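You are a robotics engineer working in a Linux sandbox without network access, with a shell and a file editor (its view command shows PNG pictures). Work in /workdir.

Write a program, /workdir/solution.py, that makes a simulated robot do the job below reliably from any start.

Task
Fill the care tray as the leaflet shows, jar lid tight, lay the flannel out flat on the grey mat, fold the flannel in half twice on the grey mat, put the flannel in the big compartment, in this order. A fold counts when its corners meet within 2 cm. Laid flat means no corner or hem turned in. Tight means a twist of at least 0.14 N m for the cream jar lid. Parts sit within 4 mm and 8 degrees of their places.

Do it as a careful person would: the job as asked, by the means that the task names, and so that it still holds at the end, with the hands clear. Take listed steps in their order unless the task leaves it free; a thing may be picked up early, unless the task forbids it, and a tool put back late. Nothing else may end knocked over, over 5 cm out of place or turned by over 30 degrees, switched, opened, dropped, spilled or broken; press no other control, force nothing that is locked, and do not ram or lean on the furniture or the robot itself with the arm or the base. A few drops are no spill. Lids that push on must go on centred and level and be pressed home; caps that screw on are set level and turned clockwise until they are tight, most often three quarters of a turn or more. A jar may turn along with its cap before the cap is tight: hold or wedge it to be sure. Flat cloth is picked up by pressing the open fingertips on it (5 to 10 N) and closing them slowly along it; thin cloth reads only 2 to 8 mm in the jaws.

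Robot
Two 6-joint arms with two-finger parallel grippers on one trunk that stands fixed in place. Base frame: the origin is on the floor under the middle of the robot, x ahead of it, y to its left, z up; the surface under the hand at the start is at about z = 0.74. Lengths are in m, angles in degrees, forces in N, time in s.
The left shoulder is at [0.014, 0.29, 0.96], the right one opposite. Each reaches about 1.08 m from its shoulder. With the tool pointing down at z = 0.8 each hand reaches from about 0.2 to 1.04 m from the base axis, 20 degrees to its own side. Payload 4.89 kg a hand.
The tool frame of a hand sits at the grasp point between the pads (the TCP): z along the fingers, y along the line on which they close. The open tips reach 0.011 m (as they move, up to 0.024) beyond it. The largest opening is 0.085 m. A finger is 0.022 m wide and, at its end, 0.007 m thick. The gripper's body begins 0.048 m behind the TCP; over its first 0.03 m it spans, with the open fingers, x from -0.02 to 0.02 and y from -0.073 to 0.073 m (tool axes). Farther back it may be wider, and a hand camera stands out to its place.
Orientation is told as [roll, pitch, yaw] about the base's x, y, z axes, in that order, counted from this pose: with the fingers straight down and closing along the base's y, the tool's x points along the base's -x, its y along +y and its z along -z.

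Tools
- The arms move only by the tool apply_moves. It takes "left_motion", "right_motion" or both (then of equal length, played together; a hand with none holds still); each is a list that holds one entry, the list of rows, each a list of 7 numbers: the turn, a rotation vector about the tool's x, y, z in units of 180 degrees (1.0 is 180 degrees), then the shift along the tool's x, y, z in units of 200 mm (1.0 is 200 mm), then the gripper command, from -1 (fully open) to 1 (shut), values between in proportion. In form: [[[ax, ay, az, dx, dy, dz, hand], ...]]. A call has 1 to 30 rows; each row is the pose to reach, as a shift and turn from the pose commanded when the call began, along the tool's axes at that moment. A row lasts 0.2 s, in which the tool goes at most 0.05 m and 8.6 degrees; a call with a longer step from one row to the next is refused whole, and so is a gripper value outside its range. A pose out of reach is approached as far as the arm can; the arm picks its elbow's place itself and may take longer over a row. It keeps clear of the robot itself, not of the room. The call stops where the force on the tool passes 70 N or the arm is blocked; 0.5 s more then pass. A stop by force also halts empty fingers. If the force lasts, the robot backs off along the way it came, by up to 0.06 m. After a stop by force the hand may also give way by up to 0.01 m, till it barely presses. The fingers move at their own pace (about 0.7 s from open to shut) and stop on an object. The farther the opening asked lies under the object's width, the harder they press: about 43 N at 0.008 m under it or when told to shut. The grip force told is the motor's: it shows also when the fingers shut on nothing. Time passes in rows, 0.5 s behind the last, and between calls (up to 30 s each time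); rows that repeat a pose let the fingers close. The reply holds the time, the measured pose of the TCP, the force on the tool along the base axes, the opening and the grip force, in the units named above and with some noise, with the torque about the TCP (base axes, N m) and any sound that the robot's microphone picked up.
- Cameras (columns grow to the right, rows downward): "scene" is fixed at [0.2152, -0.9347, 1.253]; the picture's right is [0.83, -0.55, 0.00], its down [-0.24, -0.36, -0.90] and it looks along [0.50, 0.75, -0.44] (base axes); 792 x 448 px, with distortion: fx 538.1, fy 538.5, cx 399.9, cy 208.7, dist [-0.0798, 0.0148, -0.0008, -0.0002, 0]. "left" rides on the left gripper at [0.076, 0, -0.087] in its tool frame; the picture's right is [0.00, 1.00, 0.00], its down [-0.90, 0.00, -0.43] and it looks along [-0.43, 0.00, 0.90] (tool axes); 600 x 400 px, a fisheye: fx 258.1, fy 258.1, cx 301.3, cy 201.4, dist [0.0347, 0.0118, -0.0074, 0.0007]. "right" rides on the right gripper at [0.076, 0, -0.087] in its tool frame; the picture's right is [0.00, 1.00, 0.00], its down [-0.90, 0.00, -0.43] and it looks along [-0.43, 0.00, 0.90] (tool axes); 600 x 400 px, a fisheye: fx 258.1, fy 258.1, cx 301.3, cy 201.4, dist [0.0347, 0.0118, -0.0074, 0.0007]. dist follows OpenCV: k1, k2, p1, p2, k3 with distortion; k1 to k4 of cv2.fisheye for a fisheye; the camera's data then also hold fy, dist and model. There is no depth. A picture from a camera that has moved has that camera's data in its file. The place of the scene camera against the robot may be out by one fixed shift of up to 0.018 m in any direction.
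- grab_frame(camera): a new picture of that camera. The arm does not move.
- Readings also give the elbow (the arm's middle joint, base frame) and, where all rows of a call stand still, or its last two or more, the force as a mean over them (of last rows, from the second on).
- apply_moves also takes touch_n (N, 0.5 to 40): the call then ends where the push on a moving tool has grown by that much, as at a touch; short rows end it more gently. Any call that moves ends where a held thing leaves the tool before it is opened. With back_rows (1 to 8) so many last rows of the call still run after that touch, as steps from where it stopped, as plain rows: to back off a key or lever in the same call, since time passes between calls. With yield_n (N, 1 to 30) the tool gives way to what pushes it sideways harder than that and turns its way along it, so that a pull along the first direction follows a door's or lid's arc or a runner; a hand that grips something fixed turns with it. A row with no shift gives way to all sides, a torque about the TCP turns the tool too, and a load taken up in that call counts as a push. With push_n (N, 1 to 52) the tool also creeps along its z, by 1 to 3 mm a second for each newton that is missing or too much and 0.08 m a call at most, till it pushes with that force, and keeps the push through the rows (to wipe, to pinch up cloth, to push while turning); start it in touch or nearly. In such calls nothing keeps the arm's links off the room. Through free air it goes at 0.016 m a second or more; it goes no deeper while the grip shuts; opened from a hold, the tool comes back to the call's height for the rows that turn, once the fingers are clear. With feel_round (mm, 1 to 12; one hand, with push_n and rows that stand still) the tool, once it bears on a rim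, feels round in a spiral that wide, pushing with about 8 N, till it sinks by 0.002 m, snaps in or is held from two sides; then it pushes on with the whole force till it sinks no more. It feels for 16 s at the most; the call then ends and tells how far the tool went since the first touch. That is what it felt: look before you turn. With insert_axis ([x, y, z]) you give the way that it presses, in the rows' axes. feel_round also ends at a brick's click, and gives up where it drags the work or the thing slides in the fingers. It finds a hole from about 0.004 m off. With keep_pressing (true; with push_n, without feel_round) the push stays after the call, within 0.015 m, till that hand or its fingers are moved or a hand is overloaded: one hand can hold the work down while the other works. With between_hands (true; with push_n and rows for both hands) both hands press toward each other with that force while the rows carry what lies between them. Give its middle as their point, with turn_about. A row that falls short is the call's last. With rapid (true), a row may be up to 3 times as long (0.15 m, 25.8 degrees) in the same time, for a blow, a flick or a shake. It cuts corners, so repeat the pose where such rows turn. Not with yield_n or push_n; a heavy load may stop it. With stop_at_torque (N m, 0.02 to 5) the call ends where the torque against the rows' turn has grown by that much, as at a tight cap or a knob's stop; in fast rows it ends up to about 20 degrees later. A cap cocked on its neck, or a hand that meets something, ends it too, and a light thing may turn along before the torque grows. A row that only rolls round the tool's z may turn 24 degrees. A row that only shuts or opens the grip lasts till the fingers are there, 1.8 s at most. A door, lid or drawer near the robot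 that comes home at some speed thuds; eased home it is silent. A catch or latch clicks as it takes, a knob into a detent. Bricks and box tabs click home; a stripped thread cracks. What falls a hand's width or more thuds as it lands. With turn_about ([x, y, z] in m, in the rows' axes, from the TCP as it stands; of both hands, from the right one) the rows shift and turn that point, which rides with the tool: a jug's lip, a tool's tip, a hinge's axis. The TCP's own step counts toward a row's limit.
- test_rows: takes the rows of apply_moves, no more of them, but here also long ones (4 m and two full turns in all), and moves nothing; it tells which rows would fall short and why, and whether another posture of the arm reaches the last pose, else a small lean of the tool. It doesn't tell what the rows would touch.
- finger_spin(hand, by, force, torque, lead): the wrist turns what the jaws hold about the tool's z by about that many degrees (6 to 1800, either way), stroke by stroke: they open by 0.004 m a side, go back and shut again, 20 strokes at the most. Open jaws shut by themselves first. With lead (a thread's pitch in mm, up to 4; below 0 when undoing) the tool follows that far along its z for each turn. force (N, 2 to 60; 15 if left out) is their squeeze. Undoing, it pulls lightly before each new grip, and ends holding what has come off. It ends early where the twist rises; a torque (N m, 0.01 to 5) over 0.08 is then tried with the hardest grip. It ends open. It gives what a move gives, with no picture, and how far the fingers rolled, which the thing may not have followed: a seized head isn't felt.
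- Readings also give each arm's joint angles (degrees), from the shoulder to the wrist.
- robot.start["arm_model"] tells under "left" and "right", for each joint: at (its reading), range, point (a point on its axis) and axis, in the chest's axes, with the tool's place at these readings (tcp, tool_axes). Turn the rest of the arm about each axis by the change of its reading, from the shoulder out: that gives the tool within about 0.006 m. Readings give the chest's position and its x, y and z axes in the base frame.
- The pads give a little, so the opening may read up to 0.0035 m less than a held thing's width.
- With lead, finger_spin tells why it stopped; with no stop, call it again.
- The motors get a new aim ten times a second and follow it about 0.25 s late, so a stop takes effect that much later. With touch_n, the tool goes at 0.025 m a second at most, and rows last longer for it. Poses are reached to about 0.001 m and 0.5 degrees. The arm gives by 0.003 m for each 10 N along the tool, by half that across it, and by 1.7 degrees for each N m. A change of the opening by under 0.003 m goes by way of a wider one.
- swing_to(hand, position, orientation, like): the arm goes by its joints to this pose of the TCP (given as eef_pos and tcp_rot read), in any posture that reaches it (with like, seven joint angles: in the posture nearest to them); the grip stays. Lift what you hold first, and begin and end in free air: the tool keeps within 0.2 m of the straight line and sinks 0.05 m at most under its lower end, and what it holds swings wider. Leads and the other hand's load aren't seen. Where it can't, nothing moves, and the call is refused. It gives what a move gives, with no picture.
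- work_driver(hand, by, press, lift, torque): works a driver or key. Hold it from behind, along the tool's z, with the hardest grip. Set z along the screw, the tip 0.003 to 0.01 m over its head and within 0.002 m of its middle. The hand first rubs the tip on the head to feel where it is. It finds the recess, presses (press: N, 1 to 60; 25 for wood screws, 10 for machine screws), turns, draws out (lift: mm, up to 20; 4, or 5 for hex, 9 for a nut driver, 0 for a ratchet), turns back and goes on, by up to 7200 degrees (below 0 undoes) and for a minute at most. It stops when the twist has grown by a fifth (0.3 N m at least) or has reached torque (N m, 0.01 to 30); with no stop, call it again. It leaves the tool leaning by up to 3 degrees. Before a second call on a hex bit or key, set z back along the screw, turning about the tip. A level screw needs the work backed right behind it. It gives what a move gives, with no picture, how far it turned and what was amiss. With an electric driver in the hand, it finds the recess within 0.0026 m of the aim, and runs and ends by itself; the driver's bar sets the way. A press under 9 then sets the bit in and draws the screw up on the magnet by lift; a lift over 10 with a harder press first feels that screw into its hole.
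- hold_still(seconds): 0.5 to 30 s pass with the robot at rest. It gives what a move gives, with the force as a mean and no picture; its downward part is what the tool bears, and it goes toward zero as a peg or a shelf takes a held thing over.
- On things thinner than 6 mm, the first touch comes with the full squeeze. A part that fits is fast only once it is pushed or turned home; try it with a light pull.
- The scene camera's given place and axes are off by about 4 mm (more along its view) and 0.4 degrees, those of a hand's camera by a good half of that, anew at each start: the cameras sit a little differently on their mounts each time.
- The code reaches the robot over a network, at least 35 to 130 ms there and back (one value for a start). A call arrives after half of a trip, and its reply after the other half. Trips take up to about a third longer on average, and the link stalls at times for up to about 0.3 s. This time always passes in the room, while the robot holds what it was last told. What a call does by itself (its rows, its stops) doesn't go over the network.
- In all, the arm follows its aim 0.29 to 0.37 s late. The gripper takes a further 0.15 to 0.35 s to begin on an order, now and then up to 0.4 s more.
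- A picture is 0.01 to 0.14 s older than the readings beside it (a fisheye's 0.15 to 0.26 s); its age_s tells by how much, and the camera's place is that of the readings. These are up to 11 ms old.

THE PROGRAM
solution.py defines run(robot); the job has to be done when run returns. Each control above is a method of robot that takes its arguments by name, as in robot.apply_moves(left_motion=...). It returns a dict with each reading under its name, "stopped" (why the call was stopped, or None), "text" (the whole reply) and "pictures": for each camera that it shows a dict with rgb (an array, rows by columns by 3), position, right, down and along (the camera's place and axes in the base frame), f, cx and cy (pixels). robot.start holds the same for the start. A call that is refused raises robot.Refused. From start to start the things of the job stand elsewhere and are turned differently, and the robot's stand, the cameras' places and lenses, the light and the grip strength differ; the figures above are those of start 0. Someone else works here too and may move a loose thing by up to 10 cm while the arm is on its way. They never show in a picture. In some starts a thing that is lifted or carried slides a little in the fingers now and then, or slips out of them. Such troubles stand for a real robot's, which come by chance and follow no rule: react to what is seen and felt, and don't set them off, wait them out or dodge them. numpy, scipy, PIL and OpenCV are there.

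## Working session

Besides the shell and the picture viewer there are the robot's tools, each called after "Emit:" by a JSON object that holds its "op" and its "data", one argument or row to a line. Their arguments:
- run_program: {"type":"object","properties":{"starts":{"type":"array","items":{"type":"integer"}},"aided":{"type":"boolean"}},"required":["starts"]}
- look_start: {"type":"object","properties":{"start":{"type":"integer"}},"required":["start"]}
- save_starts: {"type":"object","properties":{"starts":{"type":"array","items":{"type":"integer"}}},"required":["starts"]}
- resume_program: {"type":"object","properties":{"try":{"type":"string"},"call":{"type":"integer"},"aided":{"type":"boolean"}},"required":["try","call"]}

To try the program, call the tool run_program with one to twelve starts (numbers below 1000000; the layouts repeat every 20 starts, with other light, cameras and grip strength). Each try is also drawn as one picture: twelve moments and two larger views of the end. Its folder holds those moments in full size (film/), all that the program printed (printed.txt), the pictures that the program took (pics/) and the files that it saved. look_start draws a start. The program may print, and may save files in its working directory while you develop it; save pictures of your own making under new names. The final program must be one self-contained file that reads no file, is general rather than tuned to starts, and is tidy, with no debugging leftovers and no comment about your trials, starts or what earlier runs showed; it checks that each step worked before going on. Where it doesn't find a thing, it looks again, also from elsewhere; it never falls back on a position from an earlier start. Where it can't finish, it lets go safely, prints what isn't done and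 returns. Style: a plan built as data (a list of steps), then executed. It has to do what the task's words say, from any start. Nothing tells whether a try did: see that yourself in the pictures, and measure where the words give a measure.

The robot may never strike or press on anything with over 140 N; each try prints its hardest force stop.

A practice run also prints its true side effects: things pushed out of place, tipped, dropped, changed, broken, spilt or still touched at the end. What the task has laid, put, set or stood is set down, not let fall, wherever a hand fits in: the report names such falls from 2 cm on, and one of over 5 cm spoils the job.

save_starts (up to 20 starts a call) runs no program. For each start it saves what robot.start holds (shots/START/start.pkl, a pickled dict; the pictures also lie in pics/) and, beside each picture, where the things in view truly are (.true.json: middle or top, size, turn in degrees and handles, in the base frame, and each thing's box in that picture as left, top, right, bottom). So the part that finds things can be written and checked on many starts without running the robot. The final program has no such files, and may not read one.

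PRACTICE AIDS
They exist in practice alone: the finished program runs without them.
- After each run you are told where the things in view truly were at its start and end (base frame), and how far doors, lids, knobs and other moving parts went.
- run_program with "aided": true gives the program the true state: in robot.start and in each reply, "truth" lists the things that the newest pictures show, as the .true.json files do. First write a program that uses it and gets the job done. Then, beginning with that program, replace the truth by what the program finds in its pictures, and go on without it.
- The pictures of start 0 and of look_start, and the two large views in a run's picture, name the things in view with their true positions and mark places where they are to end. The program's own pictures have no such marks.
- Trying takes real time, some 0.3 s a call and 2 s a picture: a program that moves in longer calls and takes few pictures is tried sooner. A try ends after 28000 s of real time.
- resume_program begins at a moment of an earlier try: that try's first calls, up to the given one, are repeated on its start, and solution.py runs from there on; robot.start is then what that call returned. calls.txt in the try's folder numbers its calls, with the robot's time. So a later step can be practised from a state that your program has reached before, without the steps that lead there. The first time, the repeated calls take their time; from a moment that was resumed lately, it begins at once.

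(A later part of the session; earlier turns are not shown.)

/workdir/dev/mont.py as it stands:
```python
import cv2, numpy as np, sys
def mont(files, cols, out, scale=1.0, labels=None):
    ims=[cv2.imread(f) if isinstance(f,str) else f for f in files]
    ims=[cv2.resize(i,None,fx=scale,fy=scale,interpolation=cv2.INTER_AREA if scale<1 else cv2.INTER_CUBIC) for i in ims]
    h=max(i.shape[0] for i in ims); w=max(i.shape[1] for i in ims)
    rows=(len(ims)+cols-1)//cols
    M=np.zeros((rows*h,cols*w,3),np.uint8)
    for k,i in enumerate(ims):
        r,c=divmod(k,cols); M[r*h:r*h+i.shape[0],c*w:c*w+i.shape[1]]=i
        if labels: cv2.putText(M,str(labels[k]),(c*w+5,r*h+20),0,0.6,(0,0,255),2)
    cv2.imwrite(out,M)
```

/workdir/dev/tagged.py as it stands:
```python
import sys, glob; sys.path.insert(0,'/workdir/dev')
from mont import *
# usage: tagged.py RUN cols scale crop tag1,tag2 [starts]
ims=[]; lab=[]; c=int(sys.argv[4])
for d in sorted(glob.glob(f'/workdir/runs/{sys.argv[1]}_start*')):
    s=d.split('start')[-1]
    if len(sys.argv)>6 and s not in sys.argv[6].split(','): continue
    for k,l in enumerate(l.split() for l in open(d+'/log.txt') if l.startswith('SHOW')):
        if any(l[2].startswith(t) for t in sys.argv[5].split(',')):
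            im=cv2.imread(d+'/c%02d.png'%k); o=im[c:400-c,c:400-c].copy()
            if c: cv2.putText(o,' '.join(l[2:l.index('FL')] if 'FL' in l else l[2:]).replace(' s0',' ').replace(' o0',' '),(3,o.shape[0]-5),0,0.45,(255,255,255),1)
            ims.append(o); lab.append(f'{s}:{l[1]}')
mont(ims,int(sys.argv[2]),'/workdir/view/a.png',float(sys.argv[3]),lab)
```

Emit:
{"op": "run_program", "data": {
  "starts": [87,90,83,94,84,117,108,105,102,99,81,114],
  "aided": true
}}

```text
start 87: the program ran to its end; ended at 402 s after 161 calls; force stops 0; side effects: none; picture: runs/052_start87/film.png
truly, at the start (base frame, m): care tray middle [0.727, -0.146, 0.757], turned 92.0 degrees; black polish tin middle [0.62, -0.344, 0.751], turned -111.0 degrees; brown polish tin middle [0.7, -0.468, 0.751], turned 133.0 degrees; suede block middle [0.858, -0.414, 0.753], turned 148.0 degrees; horsehair brush middle [0.727, -0.334, 0.756], turned -111.0 degrees; shoe cream jar middle [0.792, -0.475, 0.762], turned -89.0 degrees; cream jar lid middle [0.984, -0.24, 0.747], turned 120.0 degrees; flannel middle [0.827, 0.333, 0.757], its own corners [[0.725, 0.353, 0.742], [0.824, 0.304, 0.741], [0.917, 0.271, 0.741], [0.828, 0.426, 0.744]], 24% lying open; grey mat top [0.778, 0.095, 0.742], turned -90.0 degrees; big compartment top [0.799, -0.144, 0.747], turned 92.0 degrees
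truly, at the end (base frame, m): care tray middle [0.727, -0.193, 0.756], turned 91.0 degrees; black polish tin middle [0.62, -0.344, 0.751], turned -111.0 degrees; brown polish tin middle [0.7, -0.468, 0.751], turned 133.0 degrees; suede block middle [0.858, -0.414, 0.753], turned 148.0 degrees; horsehair brush middle [0.727, -0.342, 0.756], turned -112.0 degrees; shoe cream jar middle [0.792, -0.475, 0.762], turned -89.0 degrees; cream jar lid middle [0.984, -0.24, 0.747], turned 120.0 degrees; flannel middle [0.798, -0.193, 0.751], its own corners [[0.746, -0.136, 0.754], [0.755, -0.124, 0.752], [0.735, -0.126, 0.761], [0.729, -0.125, 0.747]], 28% lying open; grey mat top [0.778, 0.095, 0.742], turned -90.0 degrees; big compartment top [0.799, -0.192, 0.746], turned 91.0 degrees; right blue pump middle [0.729, 0.636, 0.781], turned 180.0 degrees; leaflet middle [1.047, 0.12, 0.873], turned -90.0 degrees; left blue pump middle [0.818, 0.636, 0.781], turned 180.0 degrees; heel lift middle [0.835, -0.603, 0.752], turned -90.0 degrees

start 90: the program ran to its end; ended at 380 s after 140 calls; force stops 0; side effects: none; picture: runs/052_start90/film.png
truly, at the start (base frame, m): care tray middle [0.682, -0.25, 0.756], turned -91.0 degrees; black polish tin middle [0.652, -0.46, 0.751], turned -117.0 degrees; brown polish tin middle [0.69, -0.56, 0.751], turned 166.0 degrees; suede block middle [0.899, -0.513, 0.753], turned -180.0 degrees; horsehair brush middle [0.393, -0.385, 0.756], turned 15.0 degrees; shoe cream jar middle [0.83, -0.396, 0.762], turned -109.0 degrees; cream jar lid middle [0.777, -0.49, 0.747], turned -97.0 degrees; flannel middle [0.735, 0.324, 0.756], its own corners [[0.634, 0.346, 0.744], [0.722, 0.289, 0.741], [0.829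, 0.265, 0.741], [0.745, 0.393, 0.741]], 27% lying open; grey mat top [0.728, 0.045, 0.742], turned -90.0 degrees; big compartment top [0.61, -0.249, 0.746], turned -91.0 degrees; leaflet middle [0.991, 0.06, 0.873], turned -89.0 degrees; heel block middle [0.617, -0.653, 0.754], turned -90.0 degrees; heel trim middle [0.701, -0.653, 0.756], turned -90.0 degrees; drying sachet middle [0.856, 0.475, 0.748], turned -90.0 degrees; heel lift middle [0.785, -0.653, 0.752], turned -90.0 degrees
truly, at the end (base frame, m): care tray middle [0.682, -0.25, 0.756], turned -91.0 degrees; black polish tin middle [0.652, -0.46, 0.751], turned -117.0 degrees; brown polish tin middle [0.69, -0.56, 0.751], turned 166.0 degrees; suede block middle [0.899, -0.513, 0.753], turned -180.0 degrees; horsehair brush middle [0.393, -0.385, 0.756], turned 15.0 degrees; shoe cream jar middle [0.83, -0.396, 0.762], turned -109.0 degrees; cream jar lid middle [0.777, -0.49, 0.747], turned -97.0 degrees; flannel middle [0.758, 0.085, 0.746], its own corners [[0.82, -0.029, 0.748], [0.862, 0.162, 0.755], [0.656, 0.083, 0.746], [0.654, -0.031, 0.749]], 64% lying open; grey mat top [0.728, 0.045, 0.742], turned -90.0 degrees; big compartment top [0.61, -0.249, 0.746], turned -91.0 degrees; right blue pump middle [0.679, 0.586, 0.781], turned 180.0 degrees; heel block middle [0.617, -0.653, 0.754], turned -90.0 degrees; left blue pump middle [0.768, 0.586, 0.781], turned 180.0 degrees; heel trim middle [0.701, -0.653, 0.756], turned -90.0 degrees; steel shank middle [0.667, -0.731, 0.772], turned -90.0 degrees

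start 83: the program ran to its end; ended at 464 s after 181 calls; force stops 0; side effects: none; picture: runs/052_start83/film.png
truly, at the start (base frame, m): care tray middle [0.682, -0.304, 0.756], turned -89.0 degrees; black polish tin middle [0.433, -0.412, 0.751], turned 48.0 degrees; brown polish tin middle [0.594, -0.578, 0.751], turned -95.0 degrees; suede block middle [0.701, -0.591, 0.753], turned 53.0 degrees; horsehair brush middle [0.735, -0.507, 0.756], turned -15.0 degrees; shoe cream jar middle [0.985, -0.354, 0.762], turned 102.0 degrees; cream jar lid middle [0.845, -0.573, 0.747], turned -156.0 degrees; flannel middle [0.737, 0.224, 0.757], its own corners [[0.638, 0.228, 0.744], [0.723, 0.189, 0.741], [0.832, 0.16, 0.743], [0.72, 0.274, 0.741]], 25% lying open; grey mat top [0.728, -0.005, 0.742], turned -90.0 degrees; big compartment top [0.61, -0.305, 0.746], turned -89.0 degrees; leaflet middle [0.992, 0.0, 0.873], turned -92.0 degrees; heel block middle [0.617, -0.703, 0.754], turned -90.0 degrees
truly, at the end (base frame, m): care tray middle [0.682, -0.304, 0.756], turned -89.0 degrees; black polish tin middle [0.433, -0.412, 0.751], turned 48.0 degrees; brown polish tin middle [0.594, -0.578, 0.751], turned -95.0 degrees; suede block middle [0.701, -0.591, 0.753], turned 53.0 degrees; horsehair brush middle [0.735, -0.507, 0.756], turned -15.0 degrees; shoe cream jar middle [0.985, -0.354, 0.762], turned 102.0 degrees; cream jar lid middle [0.845, -0.573, 0.747], turned -156.0 degrees; flannel middle [0.608, -0.305, 0.751], its own corners [[0.542, -0.251, 0.758], [0.543, -0.249, 0.747], [0.548, -0.236, 0.758], [0.553, -0.232, 0.759]], 27% lying open; grey mat top [0.728, -0.005, 0.742], turned -90.0 degrees; big compartment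 top [0.61, -0.305, 0.746], turned -89.0 degrees; right blue pump middle [0.679, 0.537, 0.781], turned -180.0 degrees; left blue pump middle [0.768, 0.537, 0.781], turned -180.0 degrees; heel block middle [0.617, -0.703, 0.754], turned -90.0 degrees; heel trim middle [0.701, -0.703, 0.756], turned -90.0 degrees

start 94: the program ran to its end; ended at 386 s after 151 calls; force stops 0; side effects: none; picture: runs/052_start94/film.png
truly, at the start (base frame, m): care tray middle [0.73, -0.163, 0.756], turned -90.0 degrees; black polish tin middle [0.513, -0.265, 0.751], turned -98.0 degrees; brown polish tin middle [0.512, -0.367, 0.751], turned -177.0 degrees; suede block middle [0.683, -0.38, 0.753], turned 38.0 degrees; horsehair brush middle [0.782, -0.412, 0.756], turned 45.0 degrees; shoe cream jar middle [0.606, -0.4, 0.762], turned 75.0 degrees; cream jar lid middle [0.875, -0.317, 0.747], turned -125.0 degrees; flannel middle [0.715, 0.414, 0.756], its own corners [[0.634, 0.448, 0.749], [0.708, 0.386, 0.741], [0.797, 0.343, 0.741], [0.729, 0.5, 0.741]], 24% lying open; grey mat top [0.728, 0.145, 0.742], turned -90.0 degrees; big compartment top [0.658, -0.163, 0.746], turned -90.0 degrees; heel block middle [0.617, -0.553, 0.754], turned -90.0 degrees; heel trim middle [0.701, -0.553, 0.756], turned -90.0 degrees
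truly, at the end (base frame, m): care tray middle [0.73, -0.163, 0.756], turned -90.0 degrees; black polish tin middle [0.513, -0.265, 0.751], turned -98.0 degrees; brown polish tin middle [0.512, -0.367, 0.751], turned -177.0 degrees; suede block middle [0.683, -0.38, 0.753], turned 38.0 degrees; horsehair brush middle [0.782, -0.412, 0.756], turned 45.0 degrees; shoe cream jar middle [0.606, -0.4, 0.762], turned 75.0 degrees; cream jar lid middle [0.875, -0.317, 0.747], turned -125.0 degrees; flannel middle [0.706, 0.149, 0.745], its own corners [[0.571, 0.274, 0.75], [0.607, 0.039, 0.743], [0.834, 0.037, 0.743], [0.824, 0.254, 0.743]], 93% lying open; grey mat top [0.728, 0.145, 0.742], turned -90.0 degrees; big compartment top [0.658, -0.163, 0.746], turned -90.0 degrees; right blue pump middle [0.679, 0.686, 0.781], turned 180.0 degrees; heel block middle [0.617, -0.553, 0.754], turned -90.0 degrees; left blue pump middle [0.768, 0.686, 0.781], turned 180.0 degrees; heel trim middle [0.701, -0.553, 0.756], turned -90.0 degrees; steel shank middle [0.667, -0.631, 0.772], turned -90.0 degrees

start 84: the program ran to its end; ended at 623 s after 238 calls; force stops 0; side effects: none; picture: runs/052_start84/film.png
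truly, at the start (base frame, m): care tray middle [0.743, -0.176, 0.756], turned -90.0 degrees; black polish tin middle [0.415, -0.23, 0.751], turned -91.0 degrees; brown polish tin middle [0.913, -0.408, 0.751], turned -96.0 degrees; suede block middle [0.819, -0.429, 0.753], turned -97.0 degrees; horsehair brush middle [0.484, -0.439, 0.756], turned -147.0 degrees; shoe cream jar middle [0.661, -0.383, 0.762], turned 11.0 degrees; cream jar lid middle [0.861, -0.339, 0.747], turned -174.0 degrees; flannel middle [0.73, 0.397, 0.753], its own corners [[0.619, 0.367, 0.747], [0.734, 0.355, 0.741], [0.838, 0.38, 0.741], [0.737, 0.518, 0.741]], 30% lying open; grey mat top [0.728, 0.145, 0.742], turned -90.0 degrees; big compartment top [0.671, -0.177, 0.746], turned -90.0 degrees; heel trim middle [0.701, -0.553, 0.756], turned -90.0 degrees; heel block middle [0.617, -0.553, 0.754], turned -90.0 degrees; heel lift middle [0.785, -0.553, 0.752], turned -90.0 degrees; leaflet middle [0.99, 0.155, 0.873], turned -89.0 degrees; heel tip middle [0.869, -0.553, 0.758], turned -90.0 degrees; steel shank middle [0.667, -0.631, 0.772], turned -90.0 degrees
truly, at the end (base frame, m): care tray middle [0.743, -0.176, 0.756], turned -90.0 degrees; black polish tin middle [0.415, -0.23, 0.751], turned -91.0 degrees; brown polish tin middle [0.913, -0.408, 0.751], turned -96.0 degrees; suede block middle [0.819, -0.429, 0.753], turned -97.0 degrees; horsehair brush middle [0.484, -0.439, 0.756], turned -147.0 degrees; shoe cream jar middle [0.661, -0.383, 0.762], turned 11.0 degrees; cream jar lid middle [0.861, -0.339, 0.747], turned -174.0 degrees; flannel middle [0.671, -0.179, 0.752], its own corners [[0.614, -0.109, 0.753], [0.606, -0.116, 0.748], [0.603, -0.121, 0.747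], [0.617, -0.119, 0.765]], 26% lying open; grey mat top [0.728, 0.145, 0.742], turned -90.0 degrees; big compartment top [0.671, -0.177, 0.746], turned -90.0 degrees; right blue pump middle [0.679, 0.686, 0.781], turned 180.0 degrees; left blue pump middle [0.768, 0.686, 0.781], turned 180.0 degrees; heel trim middle [0.701, -0.553, 0.756], turned -90.0 degrees; heel lift middle [0.785, -0.553, 0.752], turned -90.0 degrees; heel block middle [0.617, -0.553, 0.754], turned -90.0 degrees; leaflet middle [0.99, 0.155, 0.873], turned -89.0 degrees

start 117: the program ran to its end; ended at 388 s after 157 calls; force stops 0; side effects: none; picture: runs/052_start117/film.png
truly, at the start (base frame, m): care tray middle [0.701, 0.006, 0.758], turned 175.0 degrees; black polish tin middle [0.612, -0.349, 0.751], turned -10.0 degrees; brown polish tin middle [0.807, -0.255, 0.751], turned 176.0 degrees; suede block middle [0.765, -0.329, 0.753], turned 70.0 degrees; horsehair brush middle [0.593, -0.244, 0.756], turned -5.0 degrees; shoe cream jar middle [0.893, -0.307, 0.762], turned -48.0 degrees; cream jar lid middle [0.511, -0.347, 0.747], turned 59.0 degrees; flannel middle [0.65, 0.443, 0.754], its own corners [[0.525, 0.414, 0.742], [0.632, 0.402, 0.741], [0.764, 0.395, 0.741], [0.617, 0.529, 0.743]], 33% lying open; grey mat top [0.678, 0.195, 0.742], turned -90.0 degrees; big compartment top [0.707, 0.078, 0.749], turned 175.0 degrees; leaflet middle [0.946, 0.214, 0.873], turned -88.0 degrees
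truly, at the end (base frame, m): care tray middle [0.696, -0.171, 0.756], turned 174.0 degrees; black polish tin middle [0.609, -0.392, 0.752], turned -15.0 degrees; brown polish tin middle [0.811, -0.256, 0.752], turned -180.0 degrees; suede block middle [0.763, -0.358, 0.753], turned 84.0 degrees; horsehair brush middle [0.591, -0.346, 0.756], turned -6.0 degrees; shoe cream jar middle [0.893, -0.307, 0.762], turned -48.0 degrees; cream jar lid middle [0.511, -0.347, 0.747], turned 59.0 degrees; flannel middle [0.714, -0.062, 0.758], its own corners [[0.636, -0.024, 0.747], [0.782, 0.031, 0.743], [0.709, 0.045, 0.743], [0.659, -0.027, 0.753]], 35% lying open; grey mat top [0.678, 0.195, 0.742], turned -90.0 degrees; big compartment top [0.704, -0.099, 0.746], turned 174.0 degrees; right blue pump middle [0.629, 0.736, 0.781], turned 180.0 degrees; left blue pump middle [0.718, 0.736, 0.781], turned 180.0 degrees; leaflet middle [0.946, 0.214, 0.873], turned -88.0 degrees; pulp toe form middle [0.806, 0.716, 0.755], turned -180.0 degrees; drying sachet middle [0.806, 0.625, 0.748], turned -90.0 degrees; pulp toe form middle [0.806, 0.816, 0.755], turned -180.0 degrees

start 108: the program ran to its end; ended at 496 s after 185 calls; force stops 0; side effects: none; picture: runs/052_start108/film.png
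truly, at the start (base frame, m): care tray middle [0.648, -0.155, 0.756], turned -90.0 degrees; black polish tin middle [0.351, -0.261, 0.751], turned 175.0 degrees; brown polish tin middle [0.476, -0.451, 0.751], turned 13.0 degrees; suede block middle [0.907, -0.282, 0.753], turned -49.0 degrees; horsehair brush middle [0.481, -0.357, 0.756], turned -178.0 degrees; shoe cream jar middle [0.652, -0.329, 0.762], turned 5.0 degrees; cream jar lid middle [0.625, -0.42, 0.747], turned 41.0 degrees; flannel middle [0.603, 0.386, 0.759], its own corners [[0.502, 0.413, 0.741], [0.597, 0.354, 0.741], [0.683, 0.308, 0.743], [0.634, 0.463, 0.741]], 26% lying open; grey mat top [0.628, 0.145, 0.742], turned -90.0 degrees; big compartment top [0.576, -0.155, 0.746], turned -90.0 degrees; heel trim middle [0.601, -0.553, 0.756], turned -90.0 degrees; leaflet middle [0.897, 0.17, 0.873], turned -90.0 degrees; heel block middle [0.517, -0.553, 0.754], turned -90.0 degrees; heel lift middle [0.685, -0.553, 0.752], turned -90.0 degrees; heel tip middle [0.769, -0.553, 0.758], turned -90.0 degrees; steel shank middle [0.568, -0.631, 0.772], turned -90.0 degrees
truly, at the end (base frame, m): care tray middle [0.648, -0.155, 0.756], turned -90.0 degrees; black polish tin middle [0.351, -0.261, 0.751], turned 175.0 degrees; brown polish tin middle [0.476, -0.451, 0.751], turned 13.0 degrees; suede block middle [0.907, -0.282, 0.753], turned -49.0 degrees; horsehair brush middle [0.481, -0.357, 0.756], turned -178.0 degrees; shoe cream jar middle [0.652, -0.329, 0.762], turned 5.0 degrees; cream jar lid middle [0.625, -0.42, 0.747], turned 41.0 degrees; flannel middle [0.614, 0.107, 0.749], its own corners [[0.673, 0.102, 0.743], [0.699, 0.106, 0.753], [0.63, 0.202, 0.752], [0.623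, 0.193, 0.748]], 32% lying open; grey mat top [0.628, 0.145, 0.742], turned -90.0 degrees; big compartment top [0.576, -0.155, 0.746], turned -90.0 degrees; right blue pump middle [0.579, 0.687, 0.781], turned -180.0 degrees; left blue pump middle [0.668, 0.687, 0.781], turned -180.0 degrees; heel block middle [0.517, -0.553, 0.754], turned -90.0 degrees; heel trim middle [0.601, -0.553, 0.756], turned -90.0 degrees; pulp toe form middle [0.756, 0.666, 0.755], turned -180.0 degrees; drying sachet middle [0.756, 0.575, 0.748], turned -90.0 degrees

start 105: the program ran to its end; ended at 328 s after 127 calls; force stops 0; side effects: none; picture: runs/052_start105/film.png
truly, at the start (base frame, m): care tray middle [0.674, -0.254, 0.756], turned -99.0 degrees; black polish tin middle [0.961, -0.513, 0.751], turned -45.0 degrees; brown polish tin middle [0.74, -0.529, 0.751], turned -77.0 degrees; suede block middle [0.894, -0.427, 0.753], turned -27.0 degrees; horsehair brush middle [0.758, -0.426, 0.756], turned -171.0 degrees; shoe cream jar middle [0.956, -0.366, 0.762], turned -9.0 degrees; cream jar lid middle [0.631, -0.463, 0.747], turned -158.0 degrees; flannel middle [0.797, 0.316, 0.754], its own corners [[0.697, 0.268, 0.741], [0.805, 0.264, 0.741], [0.912, 0.301, 0.741], [0.788, 0.404, 0.743]], 33% lying open; grey mat top [0.778, 0.045, 0.742], turned -90.0 degrees; big compartment top [0.603, -0.242, 0.746], turned -99.0 degrees
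truly, at the end (base frame, m): care tray middle [0.674, -0.254, 0.756], turned -99.0 degrees; black polish tin middle [0.961, -0.513, 0.751], turned -45.0 degrees; brown polish tin middle [0.74, -0.529, 0.751], turned -77.0 degrees; suede block middle [0.894, -0.427, 0.753], turned -27.0 degrees; horsehair brush middle [0.758, -0.426, 0.756], turned -171.0 degrees; shoe cream jar middle [0.956, -0.366, 0.762], turned -9.0 degrees; cream jar lid middle [0.631, -0.463, 0.747], turned -158.0 degrees; flannel middle [0.599, -0.252, 0.752], its own corners [[0.53, -0.198, 0.758], [0.529, -0.196, 0.748], [0.544, -0.179, 0.754], [0.545, -0.186, 0.747]], 27% lying open; grey mat top [0.778, 0.045, 0.742], turned -90.0 degrees; big compartment top [0.603, -0.242, 0.746], turned -99.0 degrees; right blue pump middle [0.729, 0.586, 0.781], turned 180.0 degrees; left blue pump middle [0.818, 0.586, 0.781], turned 180.0 degrees; heel block middle [0.667, -0.653, 0.754], turned -90.0 degrees

start 102: the program ran to its end; ended at 287 s after 112 calls; force stops 0; side effects: none; picture: runs/052_start102/film.png
truly, at the start (base frame, m): care tray middle [0.617, -0.1, 0.758], turned 161.0 degrees; black polish tin middle [0.573, -0.376, 0.751], turned 146.0 degrees; brown polish tin middle [0.845, -0.252, 0.751], turned 104.0 degrees; suede block middle [0.763, -0.36, 0.753], turned 151.0 degrees; horsehair brush middle [0.439, -0.371, 0.756], turned 132.0 degrees; shoe cream jar middle [0.775, -0.455, 0.762], turned -128.0 degrees; cream jar lid middle [0.693, -0.52, 0.747], turned 81.0 degrees; flannel middle [0.685, 0.362, 0.759], its own corners [[0.592, 0.398, 0.741], [0.68, 0.335, 0.741], [0.771, 0.292, 0.741], [0.693, 0.435, 0.741]], 23% lying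 open; grey mat top [0.678, 0.095, 0.742], turned -90.0 degrees; big compartment top [0.64, -0.032, 0.748], turned 161.0 degrees; heel trim middle [0.651, -0.603, 0.756], turned -90.0 degrees; heel lift middle [0.735, -0.603, 0.752], turned -90.0 degrees; heel block middle [0.567, -0.603, 0.754], turned -90.0 degrees
truly, at the end (base frame, m): care tray middle [0.609, -0.283, 0.756], turned 159.0 degrees; black polish tin middle [0.548, -0.468, 0.751], turned 115.0 degrees; brown polish tin middle [0.845, -0.252, 0.751], turned 104.0 degrees; suede block middle [0.763, -0.36, 0.753], turned 151.0 degrees; horsehair brush middle [0.429, -0.383, 0.756], turned 117.0 degrees; shoe cream jar middle [0.775, -0.455, 0.762], turned -128.0 degrees; cream jar lid middle [0.693, -0.52, 0.747], turned 81.0 degrees; flannel middle [0.632, -0.216, 0.752], its own corners [[0.588, -0.143, 0.747], [0.585, -0.147, 0.757], [0.606, -0.124, 0.753], [0.59, -0.136, 0.755]], 27% lying open; grey mat top [0.678, 0.095, 0.742], turned -90.0 degrees; big compartment top [0.634, -0.215, 0.746], turned 159.0 degrees; right blue pump middle [0.629, 0.637, 0.781], turned -180.0 degrees; left blue pump middle [0.718, 0.637, 0.781], turned -180.0 degrees; heel trim middle [0.651, -0.603, 0.756], turned -90.0 degrees; pulp toe form middle [0.806, 0.616, 0.755], turned -180.0 degrees; drying sachet middle [0.806, 0.525, 0.748], turned -90.0 degrees; heel lift middle [0.735, -0.603, 0.752], turned -90.0 degrees

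start 99: the program ran to its end; ended at 512 s after 206 calls; force stops 0; side effects: none; picture: runs/052_start99/film.png
truly, at the start (base frame, m): care tray middle [0.648, -0.22, 0.756], turned -84.0 degrees; black polish tin middle [0.695, -0.469, 0.751], turned -169.0 degrees; brown polish tin middle [0.421, -0.46, 0.751], turned -69.0 degrees; suede block middle [0.526, -0.427, 0.753], turned 24.0 degrees; horsehair brush middle [0.658, -0.374, 0.756], turned -9.0 degrees; shoe cream jar middle [0.979, -0.403, 0.762], turned 26.0 degrees; cream jar lid middle [0.909, -0.298, 0.747], turned 6.0 degrees; flannel middle [0.725, 0.369, 0.761], its own corners [[0.63, 0.385, 0.742], [0.717, 0.334, 0.741], [0.833, 0.337, 0.741], [0.717, 0.443, 0.741]], 24% lying open; grey mat top [0.678, 0.095, 0.742], turned -90.0 degrees; big compartment top [0.577, -0.227, 0.746], turned -84.0 degrees; leaflet middle [0.947, 0.12, 0.873], turned -90.0 degrees; heel block middle [0.567, -0.603, 0.754], turned -90.0 degrees
truly, at the end (base frame, m): care tray middle [0.648, -0.22, 0.756], turned -84.0 degrees; black polish tin middle [0.695, -0.469, 0.751], turned -169.0 degrees; brown polish tin middle [0.421, -0.46, 0.751], turned -69.0 degrees; suede block middle [0.526, -0.427, 0.753], turned 24.0 degrees; horsehair brush middle [0.658, -0.374, 0.756], turned -9.0 degrees; shoe cream jar middle [0.979, -0.403, 0.762], turned 26.0 degrees; cream jar lid middle [0.909, -0.298, 0.747], turned 6.0 degrees; flannel middle [0.576, -0.222, 0.75], its own corners [[0.512, -0.158, 0.752], [0.523, -0.17, 0.754], [0.508, -0.164, 0.747], [0.511, -0.16, 0.751]], 26% lying open; grey mat top [0.678, 0.095, 0.742], turned -90.0 degrees; big compartment top [0.577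, -0.227, 0.746], turned -84.0 degrees; right blue pump middle [0.629, 0.637, 0.781], turned -180.0 degrees; left blue pump middle [0.718, 0.637, 0.781], turned -180.0 degrees; heel trim middle [0.651, -0.603, 0.756], turned -90.0 degrees; heel block middle [0.567, -0.603, 0.754], turned -90.0 degrees; pulp toe form middle [0.806, 0.616, 0.755], turned -180.0 degrees; drying sachet middle [0.806, 0.525, 0.748], turned -90.0 degrees

start 81: the program ran to its end; ended at 453 s after 175 calls; force stops 0; side effects: none; picture: runs/052_start81/film.png
truly, at the start (base frame, m): care tray middle [0.606, -0.196, 0.756], turned -88.0 degrees; black polish tin middle [0.585, -0.341, 0.751], turned -90.0 degrees; brown polish tin middle [0.746, -0.432, 0.751], turned 10.0 degrees; suede block middle [0.607, -0.442, 0.753], turned -165.0 degrees; horsehair brush middle [0.704, -0.35, 0.756], turned -16.0 degrees; shoe cream jar middle [0.825, -0.324, 0.762], turned 128.0 degrees; cream jar lid middle [0.521, -0.509, 0.747], turned -135.0 degrees; flannel middle [0.676, 0.332, 0.758], its own corners [[0.576, 0.344, 0.741], [0.675, 0.302, 0.741], [0.76, 0.264, 0.744], [0.683, 0.407, 0.741]], 25% lying open; grey mat top [0.678, 0.095, 0.742], turned -90.0 degrees; big compartment top [0.534, -0.199, 0.746], turned -88.0 degrees; leaflet middle [0.947, 0.12, 0.873], turned -90.0 degrees; heel trim middle [0.651, -0.603, 0.756], turned -90.0 degrees; heel lift middle [0.735, -0.603, 0.752], turned -90.0 degrees; heel block middle [0.567, -0.603, 0.754], turned -90.0 degrees; heel tip middle [0.819, -0.603, 0.758], turned -90.0 degrees; steel shank middle [0.618, -0.681, 0.772], turned -90.0 degrees
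truly, at the end (base frame, m): care tray middle [0.606, -0.196, 0.756], turned -88.0 degrees; black polish tin middle [0.585, -0.341, 0.751], turned -90.0 degrees; brown polish tin middle [0.746, -0.432, 0.751], turned 10.0 degrees; suede block middle [0.607, -0.442, 0.753], turned -165.0 degrees; horsehair brush middle [0.704, -0.35, 0.756], turned -16.0 degrees; shoe cream jar middle [0.825, -0.324, 0.762], turned 128.0 degrees; cream jar lid middle [0.521, -0.509, 0.747], turned -135.0 degrees; flannel middle [0.532, -0.194, 0.751], its own corners [[0.468, -0.135, 0.762], [0.47, -0.132, 0.758], [0.468, -0.131, 0.757], [0.47, -0.138, 0.752]], 25% lying open; grey mat top [0.678, 0.095, 0.742], turned -90.0 degrees; big compartment top [0.534, -0.199, 0.746], turned -88.0 degrees; right blue pump middle [0.629, 0.637, 0.781], turned -180.0 degrees; left blue pump middle [0.718, 0.637, 0.781], turned -180.0 degrees; pulp toe form middle [0.806, 0.616, 0.755], turned -180.0 degrees; drying sachet middle [0.806, 0.525, 0.748], turned -90.0 degrees; heel block middle [0.567, -0.603, 0.754], turned -90.0 degrees; pulp toe form middle [0.806, 0.716, 0.755], turned -180.0 degrees

start 114: the program ran to its end; ended at 423 s after 158 calls; force stops 0; side effects: none; picture: runs/052_start114/film.png
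truly, at the start (base frame, m): care tray middle [0.73, -0.163, 0.756], turned -90.0 degrees; black polish tin middle [0.513, -0.265, 0.751], turned -98.0 degrees; brown polish tin middle [0.512, -0.367, 0.751], turned -177.0 degrees; suede block middle [0.683, -0.38, 0.753], turned 38.0 degrees; horsehair brush middle [0.782, -0.412, 0.756], turned 45.0 degrees; shoe cream jar middle [0.606, -0.4, 0.762], turned 75.0 degrees; cream jar lid middle [0.875, -0.317, 0.747], turned -125.0 degrees; flannel middle [0.715, 0.414, 0.756], its own corners [[0.634, 0.448, 0.749], [0.708, 0.386, 0.741], [0.797, 0.343, 0.741], [0.729, 0.5, 0.741]], 24% lying open; grey mat top [0.728, 0.145, 0.742], turned -90.0 degrees; big compartment top [0.658, -0.163, 0.746], turned -90.0 degrees; heel block middle [0.617, -0.553, 0.754], turned -90.0 degrees; heel trim middle [0.701, -0.553, 0.756], turned -90.0 degrees; heel lift middle [0.785, -0.553, 0.752], turned -90.0 degrees
truly, at the end (base frame, m): care tray middle [0.73, -0.163, 0.756], turned -90.0 degrees; black polish tin middle [0.513, -0.265, 0.751], turned -98.0 degrees; brown polish tin middle [0.512, -0.367, 0.751], turned -177.0 degrees; suede block middle [0.683, -0.38, 0.753], turned 38.0 degrees; horsehair brush middle [0.782, -0.412, 0.756], turned 45.0 degrees; shoe cream jar middle [0.606, -0.4, 0.762], turned 75.0 degrees; cream jar lid middle [0.875, -0.317, 0.747], turned -125.0 degrees; flannel middle [0.66, -0.166, 0.753], its own corners [[0.591, -0.102, 0.747], [0.593, -0.121, 0.747], [0.6, -0.112, 0.763], [0.598, -0.097, 0.752]], 25% lying open; grey mat top [0.728, 0.145, 0.742], turned -90.0 degrees; big compartment top [0.658, -0.163, 0.746], turned -90.0 degrees; right blue pump middle [0.679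, 0.686, 0.781], turned 180.0 degrees; left blue pump middle [0.768, 0.686, 0.781], turned 180.0 degrees; heel trim middle [0.701, -0.553, 0.756], turned -90.0 degrees; heel block middle [0.617, -0.553, 0.754], turned -90.0 degrees; heel lift middle [0.785, -0.553, 0.752], turned -90.0 degrees; leaflet middle [0.995, 0.161, 0.873], turned -90.0 degrees
```

```bash
cd /workdir; python3 dev/story.py 052; python3 dev/an5.py 052; python3 dev/tagged.py 052 6 0.6 0 under
```

```text
02 
    CYCLE .23(inf) .40(5.6)R+ .64(1.1)N- [FLAT s1.03 o0.98] w2.3,2.3 [[-133,2,-3],[130,0,4],[134,-3,3],[-131,1,-5]][266.0,133.0] [fold1 s0.53 o0.51 gap 2 4] (under0.01) w2.2,1.7 [[-10,2,-5],[-4,2,4],[21,-9,-3],[-6,5,4]][145.0,136.0] [fold2 s0.29 o0.27 gap 33] [[-7,2,-6],[-11,4,4],[17,-8,0],[1,3,2]][143.0,146.0] [stowed s0.30 o0.27 gap 31]
05 
    CYCLE .34(15.3) .38(4.2)R+ .43(4.1)R+ 1.02(1.4)N- 1.03(skew-3,8,2,4,2) [FLAT s1.03 o0.98] w2.6,2.4 [[136,2,-1],[129,6,-4],[-139,-7,-1],[-125,-1,8]][271.0,133.0] [fold1 s0.53 o0.51 gap 8 17] (under0.00) w4.0,2.0 [[-1,7,8],[-6,11,-3],[14,-11,-3],[-8,-7,-3]][137.0,139.0] [fold2 s0.28 o0.27 gap 30] [[-8,7,6],[-6,8,-4],[11,-7,2],[4,-8,-5]][144.0,137.0] [stowed s0.29 o0.27 gap 23]
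08 
    CYCLE .27(inf) .37(7.1)R+ .52(2.3)R+ .89(0.7)N- 1.01(skew-8,7,4,10,5) 1.02(skew5,6,2,5,3) 1.01(skew-12,5,4,3,4) 1.02(iron10,3,5,7) 1.03(iron7,2,4,0) 1.02(2.1)N+ 1.02(skew0,6,4,6,1) 1.02(skew2,6,4,4,2) [FLAT s1.03 o0.97] w3.0,1.8 [[-132,2,-2],[123,-7,-2],[135,5,4],[-126,0,1]][266.0,132.0] [fold1 s0.53 o0.51 gap 7 18] (under0.43) w2.1,2.5 [[21,-47,-6],[46,-41,4],[-30,49,3],[-37,39,-1]][179.0,135.0] [fold2 s0.35 o0.32 gap 118] 
    TROUBLE the second fold is not neat
14 
    CYCLE .25(inf) .25(inf) again:l .32(4.2)R+ .51(4.8)R+ .83(3.1)N- 1.03(skew-12,2,3,5,5) [FLAT s1.02 o0.96] w2.4,2.5 [[-122,-7,3],[-135,2,9],[129,3,-1],[128,1,-11]][266.0,129.0] [fold1 s0.52 o0.49 gap 10 16] (under0.89) [[-124,-1,6],[-112,9,-3],[113,-3,3],[123,-6,-7]][246.0,127.0] [fold1 s0.47 o0.45 gap 14 17] (under0.01) w2.5,3.7 [[8,1,-3],[-28,9,-3],[3,-10,6],[17,-1,0]][145.0,131.0] [fold2 s0.27 o0.26 gap 45] [[6,5,-5],[-13,2,-5],[-4,-5,11],[11,-2,0]][136.0,140.0] [stowed s0.28 o0.25 gap 25]
17 
    CYCLE .34(inf) .43(5.4)R+ .96(1.1)N- 1.03(skew9,2,2,4,5) 1.01(skew-2,2,2,2,6) 1.01(skew4,2,1,1,5) 1.04(skew-7,1,2,2,4) 1.04(skew7,2,0,2,2) [FLAT s1.04 o0.98] w2.3,2.6 [[-133,1,6],[-133,0,2],[135,-3,-7],[131,2,-2]][268.0,133.0] [fold1 s0.53 o0.50 gap 4 8] (under0.00) w2.6,2.3 [[-7,3,-5],[3,-3,-5],[5,-1,2],[-1,1,7]][138.0,135.0] [fold2 s0.28 o0.26 gap 14] [[-47,49,0],[49,-74,-4],[41,0,-4],[-43,26,6]][144.0,182.0] [stowed s0.39 o0.35 gap 156]
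81 
    CYCLE .26(inf) .42(4.9)R+ .53(2.2)R+ 1.02(1.6) again:lN- 1.02(skew-6,9,5,7,13) 1.04(iron10,4,5,12) 1.05(iron9r,4,3,2) 1.05(skew5,3,2,6,1) 1.05(skew-4,4,0,4,2) [FLAT s1.06 o1.00] w2.3,2.6 [[134,0,4],[131,1,0],[-136,-1,-3],[-129,0,-1]][270.0,133.0] [fold1 s0.54 o0.51 gap 5 7] (under0.00) w3.3,2.0 [[2,-2,4],[4,0,1],[3,0,-1],[-10,2,-3]][138.0,134.0] [fold2 s0.27 o0.26 gap 14] [[-1,1,5],[2,-1,1],[3,1,0],[-4,-1,-5]][139.0,139.0] [stowed s0.29 o0.25 gap 10]
83 
    CYCLE .26(inf) .45(4.7)R+ .95(0.7)N- .96(3.3)xslip .91(3.9)N- 1.00(skew-18,2,6,17,5) .97(1.9)N+T .98(0.8)N- 1.03(skew-7,7,4,4,1) 1.04(iron7,3,2,1) [FLAT s1.04 o0.99] w2.6,2.7 [[131,1,-1],[-130,-1,7],[-133,-1,-2],[132,0,-2]][267.0,133.0] [fold1 s0.53 o0.51 gap 2 9] (under0.00) w3.4,2.9 [[1,-2,3],[-7,2,-5],[2,1,0],[4,-1,1]][137.0,134.0] [fold2 s0.27 o0.26 gap 13] [[-9,4,3],[-7,3,-8],[6,-1,3],[10,-6,4]][139.0,141.0] [stowed s0.29 o0.27 gap 23]
84 
    CYCLE .32(5.3)R+ .98(0.8)N- 1.00(skew-13,2,3,10,6) .98(1.5) again:lxslip .96(5.2) again:rxslip .95(6.5)xshort .32(4.2)R+ .62(1.8)N- 1.01(skew-10,4,13,2,10) 1.03(skew12,3,17,1,10) 1.04(iron2,15,3,8) 1.03(iron4,20r,3,7) 1.03(iron3,9,4,7) 1.04(iron3,1,3,8r) 1.04(skew-10,3,1,2,5) 1.05(skew4,2,0,1,4) [FLAT s1.06 o1.00] w2.5,2.4 [[132,1,-5],[-133,-1,-1],[-132,0,-1],[133,-1,5]][270.0,134.0] [fold1 s0.54 o0.51 gap 2 10] (under0.00) w4.1,1.9 [[5,0,0],[2,0,-5],[-8,4,-5],[1,-4,8]][138.0,134.0] [fold2 s0.28 o0.26 gap 17] [[7,-4,0],[0,4,-5],[-5,7,-6],[-2,-7,12]][142.0,137.0] [stowed s0.29 o0.26 gap 22]
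87 
    CYCLE .25(inf) .39(3.6)R+ .73(2.2)R+ 1.00(0.5) again:lN- 1.00(skew-9,3,1,12,4) 1.02(iron3,1,11,2) 1.03(skew9,2,2,0,1) 1.01(skew-7,2,2,3,3) [FLAT s1.04 o0.99] w2.3,1.9 [[133,1,1],[132,-1,-1],[-134,-1,-3],[-131,1,4]][270.0,132.0] [fold1 s0.54 o0.51 gap 3 7] (under0.00) w1.9,1.6 [[3,-12,3],[3,-6,-3],[3,3,6],[-9,15,-7]][139.0,139.0] [fold2 s0.29 o0.27 gap 31] [[-8,-5,1],[4,-14,-1],[2,6,8],[3,12,-6]][147.0,142.0] [stowed s0.30 o0.28 gap 26]
90 
    CYCLE .28(inf) .33(13.0) .42(5.3)R+ .53(5.3)R+ .42(5.3)R+ .47(7.7)R+ .43(8.4) .39(6.2)R+ .67(7.9)R+ 
    TROUBLE the flannel does not lie flat
94 
    CYCLE .25(inf) .43(6.7)R+ .73(2.3)N- .98(4.3)N+ .99(2.3)N- .96(4.6)N+ .94(2.8)N-T .98(3.7)N- .98(2.5)N+ .96(3.7)N- 
    TROUBLE the flannel does not lie flat
99 
    CYCLE .25(inf) .36(5.2)R+ .75(1.9)N- 1.01(skew19,4,12,7,5) .97(0.9)N+ 1.02(skew-2,3,10,2,4) 1.03(iron3,10,0,2) 1.03(iron5,9r,2,4) 1.03(iron3,8,1,5) 1.03(1.8)N- 1.00(1.4)N+ 1.02(skew3,1,9,0,4) 1.04(iron2,9,1,2) [FLAT s1.04 o0.98] w2.3,2.1 [[135,-4,0],[126,0,0],[-131,2,2],[-130,1,0]][267.0,133.0] [fold1 s0.53 o0.50 gap 2 10] (under0.00) w2.4,2.9 [[4,1,0],[0,-5,4],[-8,5,-1],[3,-1,-1]][137.0,135.0] [fold2 s0.27 o0.26 gap 14] [[5,1,1],[-7,-9,3],[-1,6,-4],[3,2,0]][138.0,141.0] [stowed s0.29 o0.26 gap 17]
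052:102  skew   4   5  a   3   2 b  -2  -1 | off in  -3 out  -0 w 2.3 1.7 along  -10   -6   20   -4 lat    3    5  -11    2 z  1 10  3 10 gap 33
052:105  skew  -4  -6  a  -7 -14 b   4  -7 | off in   5 out  -6 w 4.6 2.0 along   -8   14   -5   -1 lat   -7  -11   12    7 z  1  1  1 12 gap 30
052:108  skew -20  -9  a -13  -7 b -11   2 | off in   9 out  -1 w 4.4 4.6 along  -17   -1   25   -7 lat   51  -52  -57   57 z  6  1 11 10 gap 118
052:114  skew  -1   7  a  -1  13 b  -2  -9 | off in  -6 out  -0 w 1.6 2.0 along  -27    8   17    3 lat   10    1   -1  -10 z  1  1  4 10 gap 45
052:117  skew   1  -1  a   3  -1 b  -5  -2 | off in  -2 out  -0 w 3.1 2.3 along   -7    3    5   -1 lat    3   -3   -1    1 z  1  1  8 13 gap 14
052:81   skew   2   0  a  -3  -8 b   1  -0 | off in   3 out  -2 w 4.2 3.4 along  -10    3    4    2 lat    2   -0    0   -2 z  7  9 11 14 gap 14
052:83   skew   5   3  a   2  -3 b  -2   0 | off in  -1 out  -2 w 4.2 2.9 along   -7    2    4    1 lat    2    1   -1   -2 z  1  6  7  9 gap 13
052:84   skew   0   2  a  -0  -2 b   2  -2 | off in   1 out  -0 w 4.8 1.9 along   -8    2    5    1 lat    4   -0    0   -4 z  1  1  6 14 gap 17
052:87   skew   0   9  a  -2  -3 b  -2  -2 | off in   3 out   1 w 4.6 1.8 along   -9    3    3    4 lat   15    3   -6  -12 z  1 14  5 11 gap 31
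052:99   skew  15   6  a   9   1 b  -4  -1 | off in   0 out   5 w 2.4 2.7 along   -7    3    4    0 lat    6   -1    1   -5 z  1  1  2  6 gap 14
```

View /workdir/view/a.png

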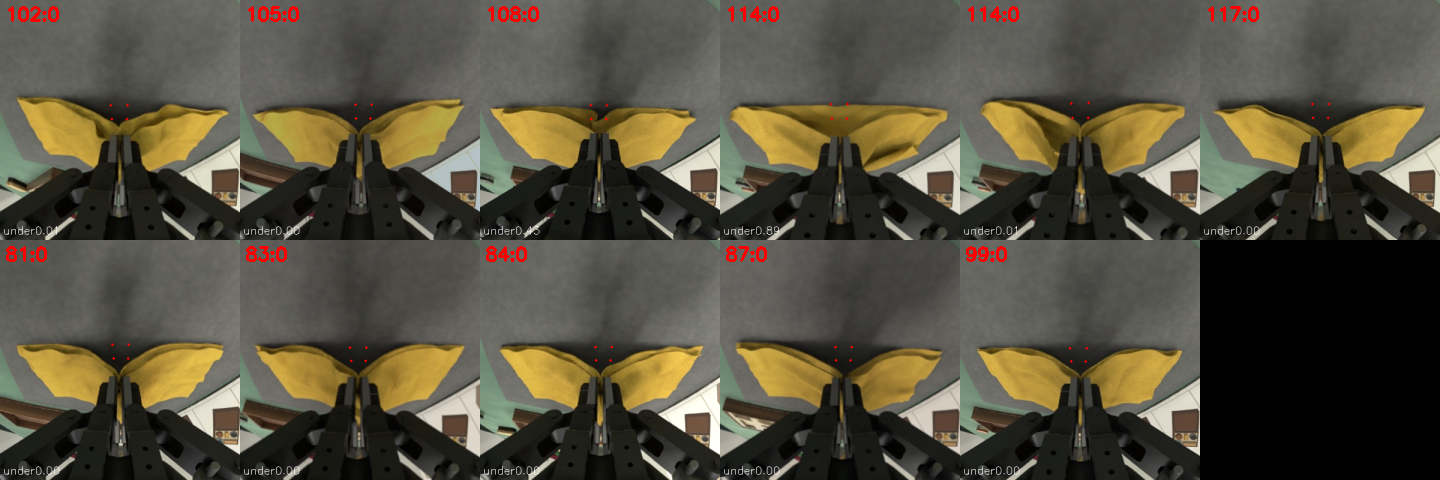

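```bash
cd /workdir && cat dev/fold2.py; python3 dev/tagged.py 052 8 0.62 45 FLAT,fold1,fold2,stowed 102,105,87,83,84,117,81,99
```

```text
import sys, os; sys.path.insert(0,'/workdir/dev')
from corners import *
# usage: fold2.py TAG cols RUN...   enhanced close-ups
def mats(d):
    s=d.split('start')[-1]
    for dd in [d]+sorted(glob.glob('/workdir/runs/*_start'+s))[::-1]:
        if dd<=d:
            try: return logged(dd,'mat')[1], logged(dd,'tray')[1]
            except Exception: pass
tiles=[]; N=int(sys.argv[2]); S=1920//N
for r in sys.argv[3:]:
  for d in sorted(glob.glob(f'/workdir/runs/{r}_start*')):
    last=None
    for l in open(d+'/log.txt'):
        w=l.split()
        if w and w[0]=='SHOW':
            if w[2] in sys.argv[1].split(',') and (w[2]!=last or len(sys.argv[1].split(','))>1):
                me=mats(d); f=d+'/p%03d.pkl'%int(w[1]); v=load_view(f,me[0])
                if v.hand=='right': v=load_view(f,me[1])
                T=np.array(v.truth['flannel']['own_corners']); m=np.array(v.truth['flannel']['centre'][:2]); gap=np.linalg.norm(T[:,None]-T[None],axis=-1).max()
                R=0.105 if w[2]!='fold1' else 0.16
                if gap<0.06 or w[2]=='fold1':
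                    ch=Chart([v],m-R,m+R+0.002,0.748,2*R/S); im=chart_image(ch)[:S,:S].copy()
                    g=im.astype(np.float32); y=(g[...,2]>g[...,0]*1.5).astype(np.float32)[...,None]; b=cv2.GaussianBlur(g*y,(0,0),12)/(cv2.GaussianBlur(y,(0,0),12)[...,None]+1e-3)
                    g=np.clip(np.where(y>0,(g-b)*3+b*0.9,g),0,255).astype(np.uint8)
                    for k,t in enumerate(T): cv2.circle(g,chart_px(ch,t),2,(0,0,255),-1)
                    cv2.putText(g,'%s %s %s'%(d[14:].replace('_start',':'),w[2][:2],' '.join(w[w.index('gap')+1:w.index('FL')])),(3,S-5),0,0.5,(255,255,255),1); tiles.append(g)
            last=w[2]
while len(tiles)%N: tiles.append(tiles[0]*0)
cv2.imwrite('/workdir/view/a.png',np.vstack([np.hstack(tiles[k:k+N]) for k in range(0,len(tiles),N)]))
```

View /workdir/view/a.png

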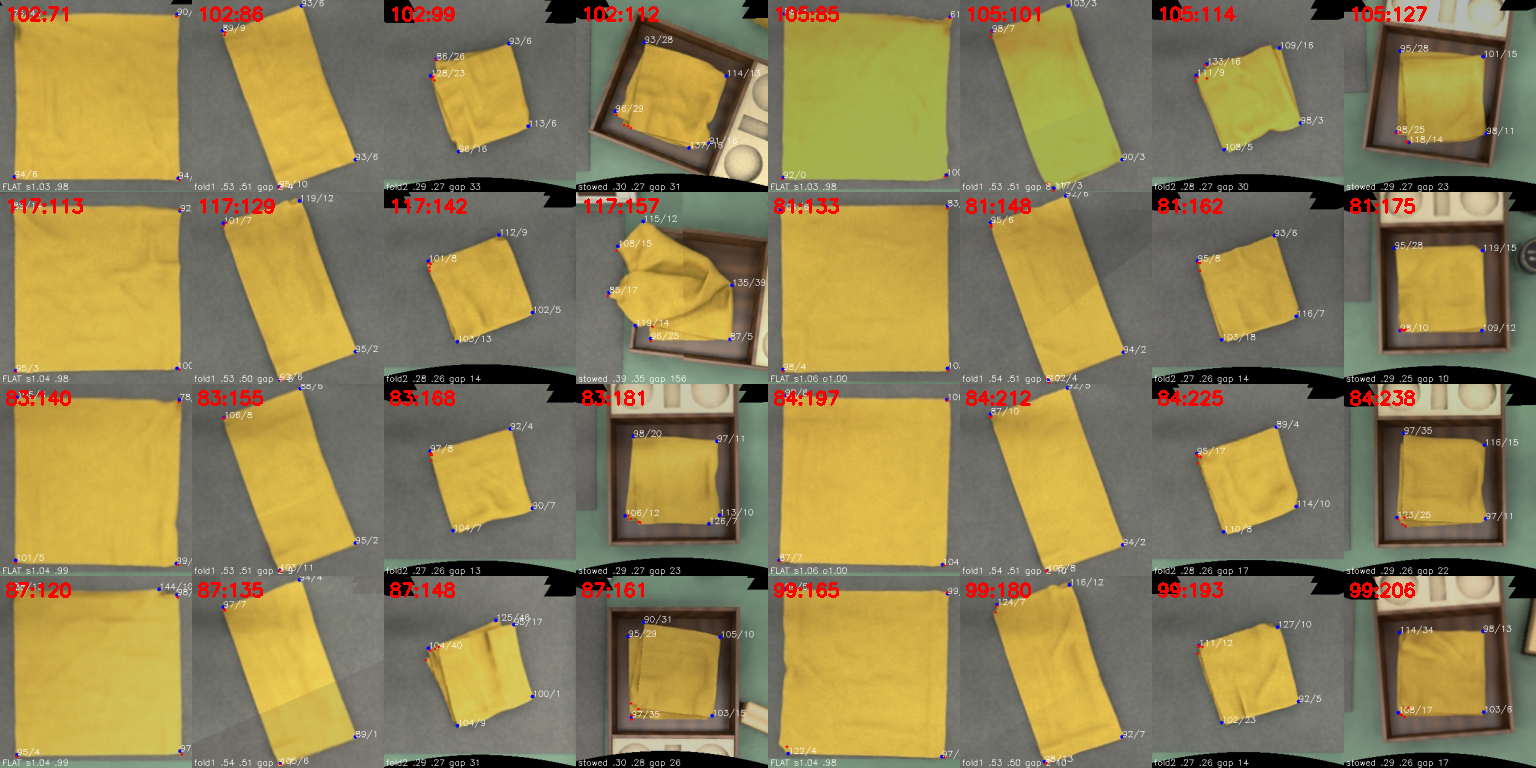

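```bash
cd /workdir && python3 dev/fold2.py fold2,stowed 6 052; grep -A22 "SHOW.* fold2" runs/052_start117/log.txt | cut -c1-220 | tail -17
```

```text
#144 apply t=360  r [0.7301, -0.2162, 0.9529] [0.2, -0.4, 0.0] F[-0.3, -0.4, 0.6] w0.0852
#145 pic right FL [[0.669, 0.26, 0.743], [0.68, 0.258, 0.743], [0.682, 0.26, 0.75], [0.675, 0.26, 0.755]] open 0.26 top 0.762
AGAIN [0.6981, -0.1707, 0.74] 172.7946 0.9106
#146 apply t=364  r [0.5873, 0.1572, 0.8642] [7.8, -0.5, -69.6] F[-0.7, 0.0, 0.7] w0.0399
#147 apply t=365  r [0.5856, 0.1567, 0.7821] [7.9, 0.4, -69.5] F[1.2, 0.4, -0.3] w0.0399
#148 apply t=366  r [0.5876, 0.1569, 0.7677] [8.1, -0.1, -69.5] F[-0.5, 0.4, 1.0] w0.0399
#149 apply t=370 {'push_n': 8} r [0.6054, 0.1643, 0.7684] [8.0, 0.2, -69.5] F[-3.6, -1.2, 6.1] w0.0080
#150 apply t=374  r [0.7259, 0.0464, 0.9179] [-0.1, 0.0, -7.4] F[0.4, -0.5, 0.3] w0.0080
#151 apply t=380  r [0.7017, -0.149, 0.7792] [15.0, -0.1, -6.9] F[-0.5, 0.3, -0.3] w0.0080
#152 apply t=381  r [0.7017, -0.149, 0.7792] [15.0, -0.1, -6.9] F[0.1, -0.1, -0.5] w0.0300
#153 apply t=383  r [0.7001, -0.1555, 0.8804] [0.1, -0.1, -7.0] F[-0.3, 0.3, 0.2] w0.0300
#154 apply t=386  r [0.747, -0.0991, 0.933] [-0.3, 0.1, 0.0] F[-0.2, 0.0, 0.4] w0.0853
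#155 pic right FL [[0.636, -0.024, 0.747], [0.782, 0.031, 0.743], [0.709, 0.045, 0.743], [0.659, -0.027, 0.753]] open 0.35 top 0.785
#156 apply t=388  r [0.7464, -0.0572, 1.052] [0.1, 0.2, 0.1] F[0.4, 0.1, -0.7] w0.0853
#157 pic right FL [[0.636, -0.024, 0.747], [0.782, 0.031, 0.743], [0.709, 0.045, 0.743], [0.659, -0.027, 0.753]] open 0.35 top 0.785
LOC stowed [[-47, 49, 0], [49, -74, -4], [41, 0, -4], [-43, 26, 6]] [144.0, 182.0]
SHOW 157 stowed s0.39 o0.35 gap 156 FL [[0.636, -0.024, 0.747], [0.782, 0.031, 0.743], [0.709, 0.045, 0.743], [0.659, -0.027, 0.753]] open 0.35 top 0.785
```

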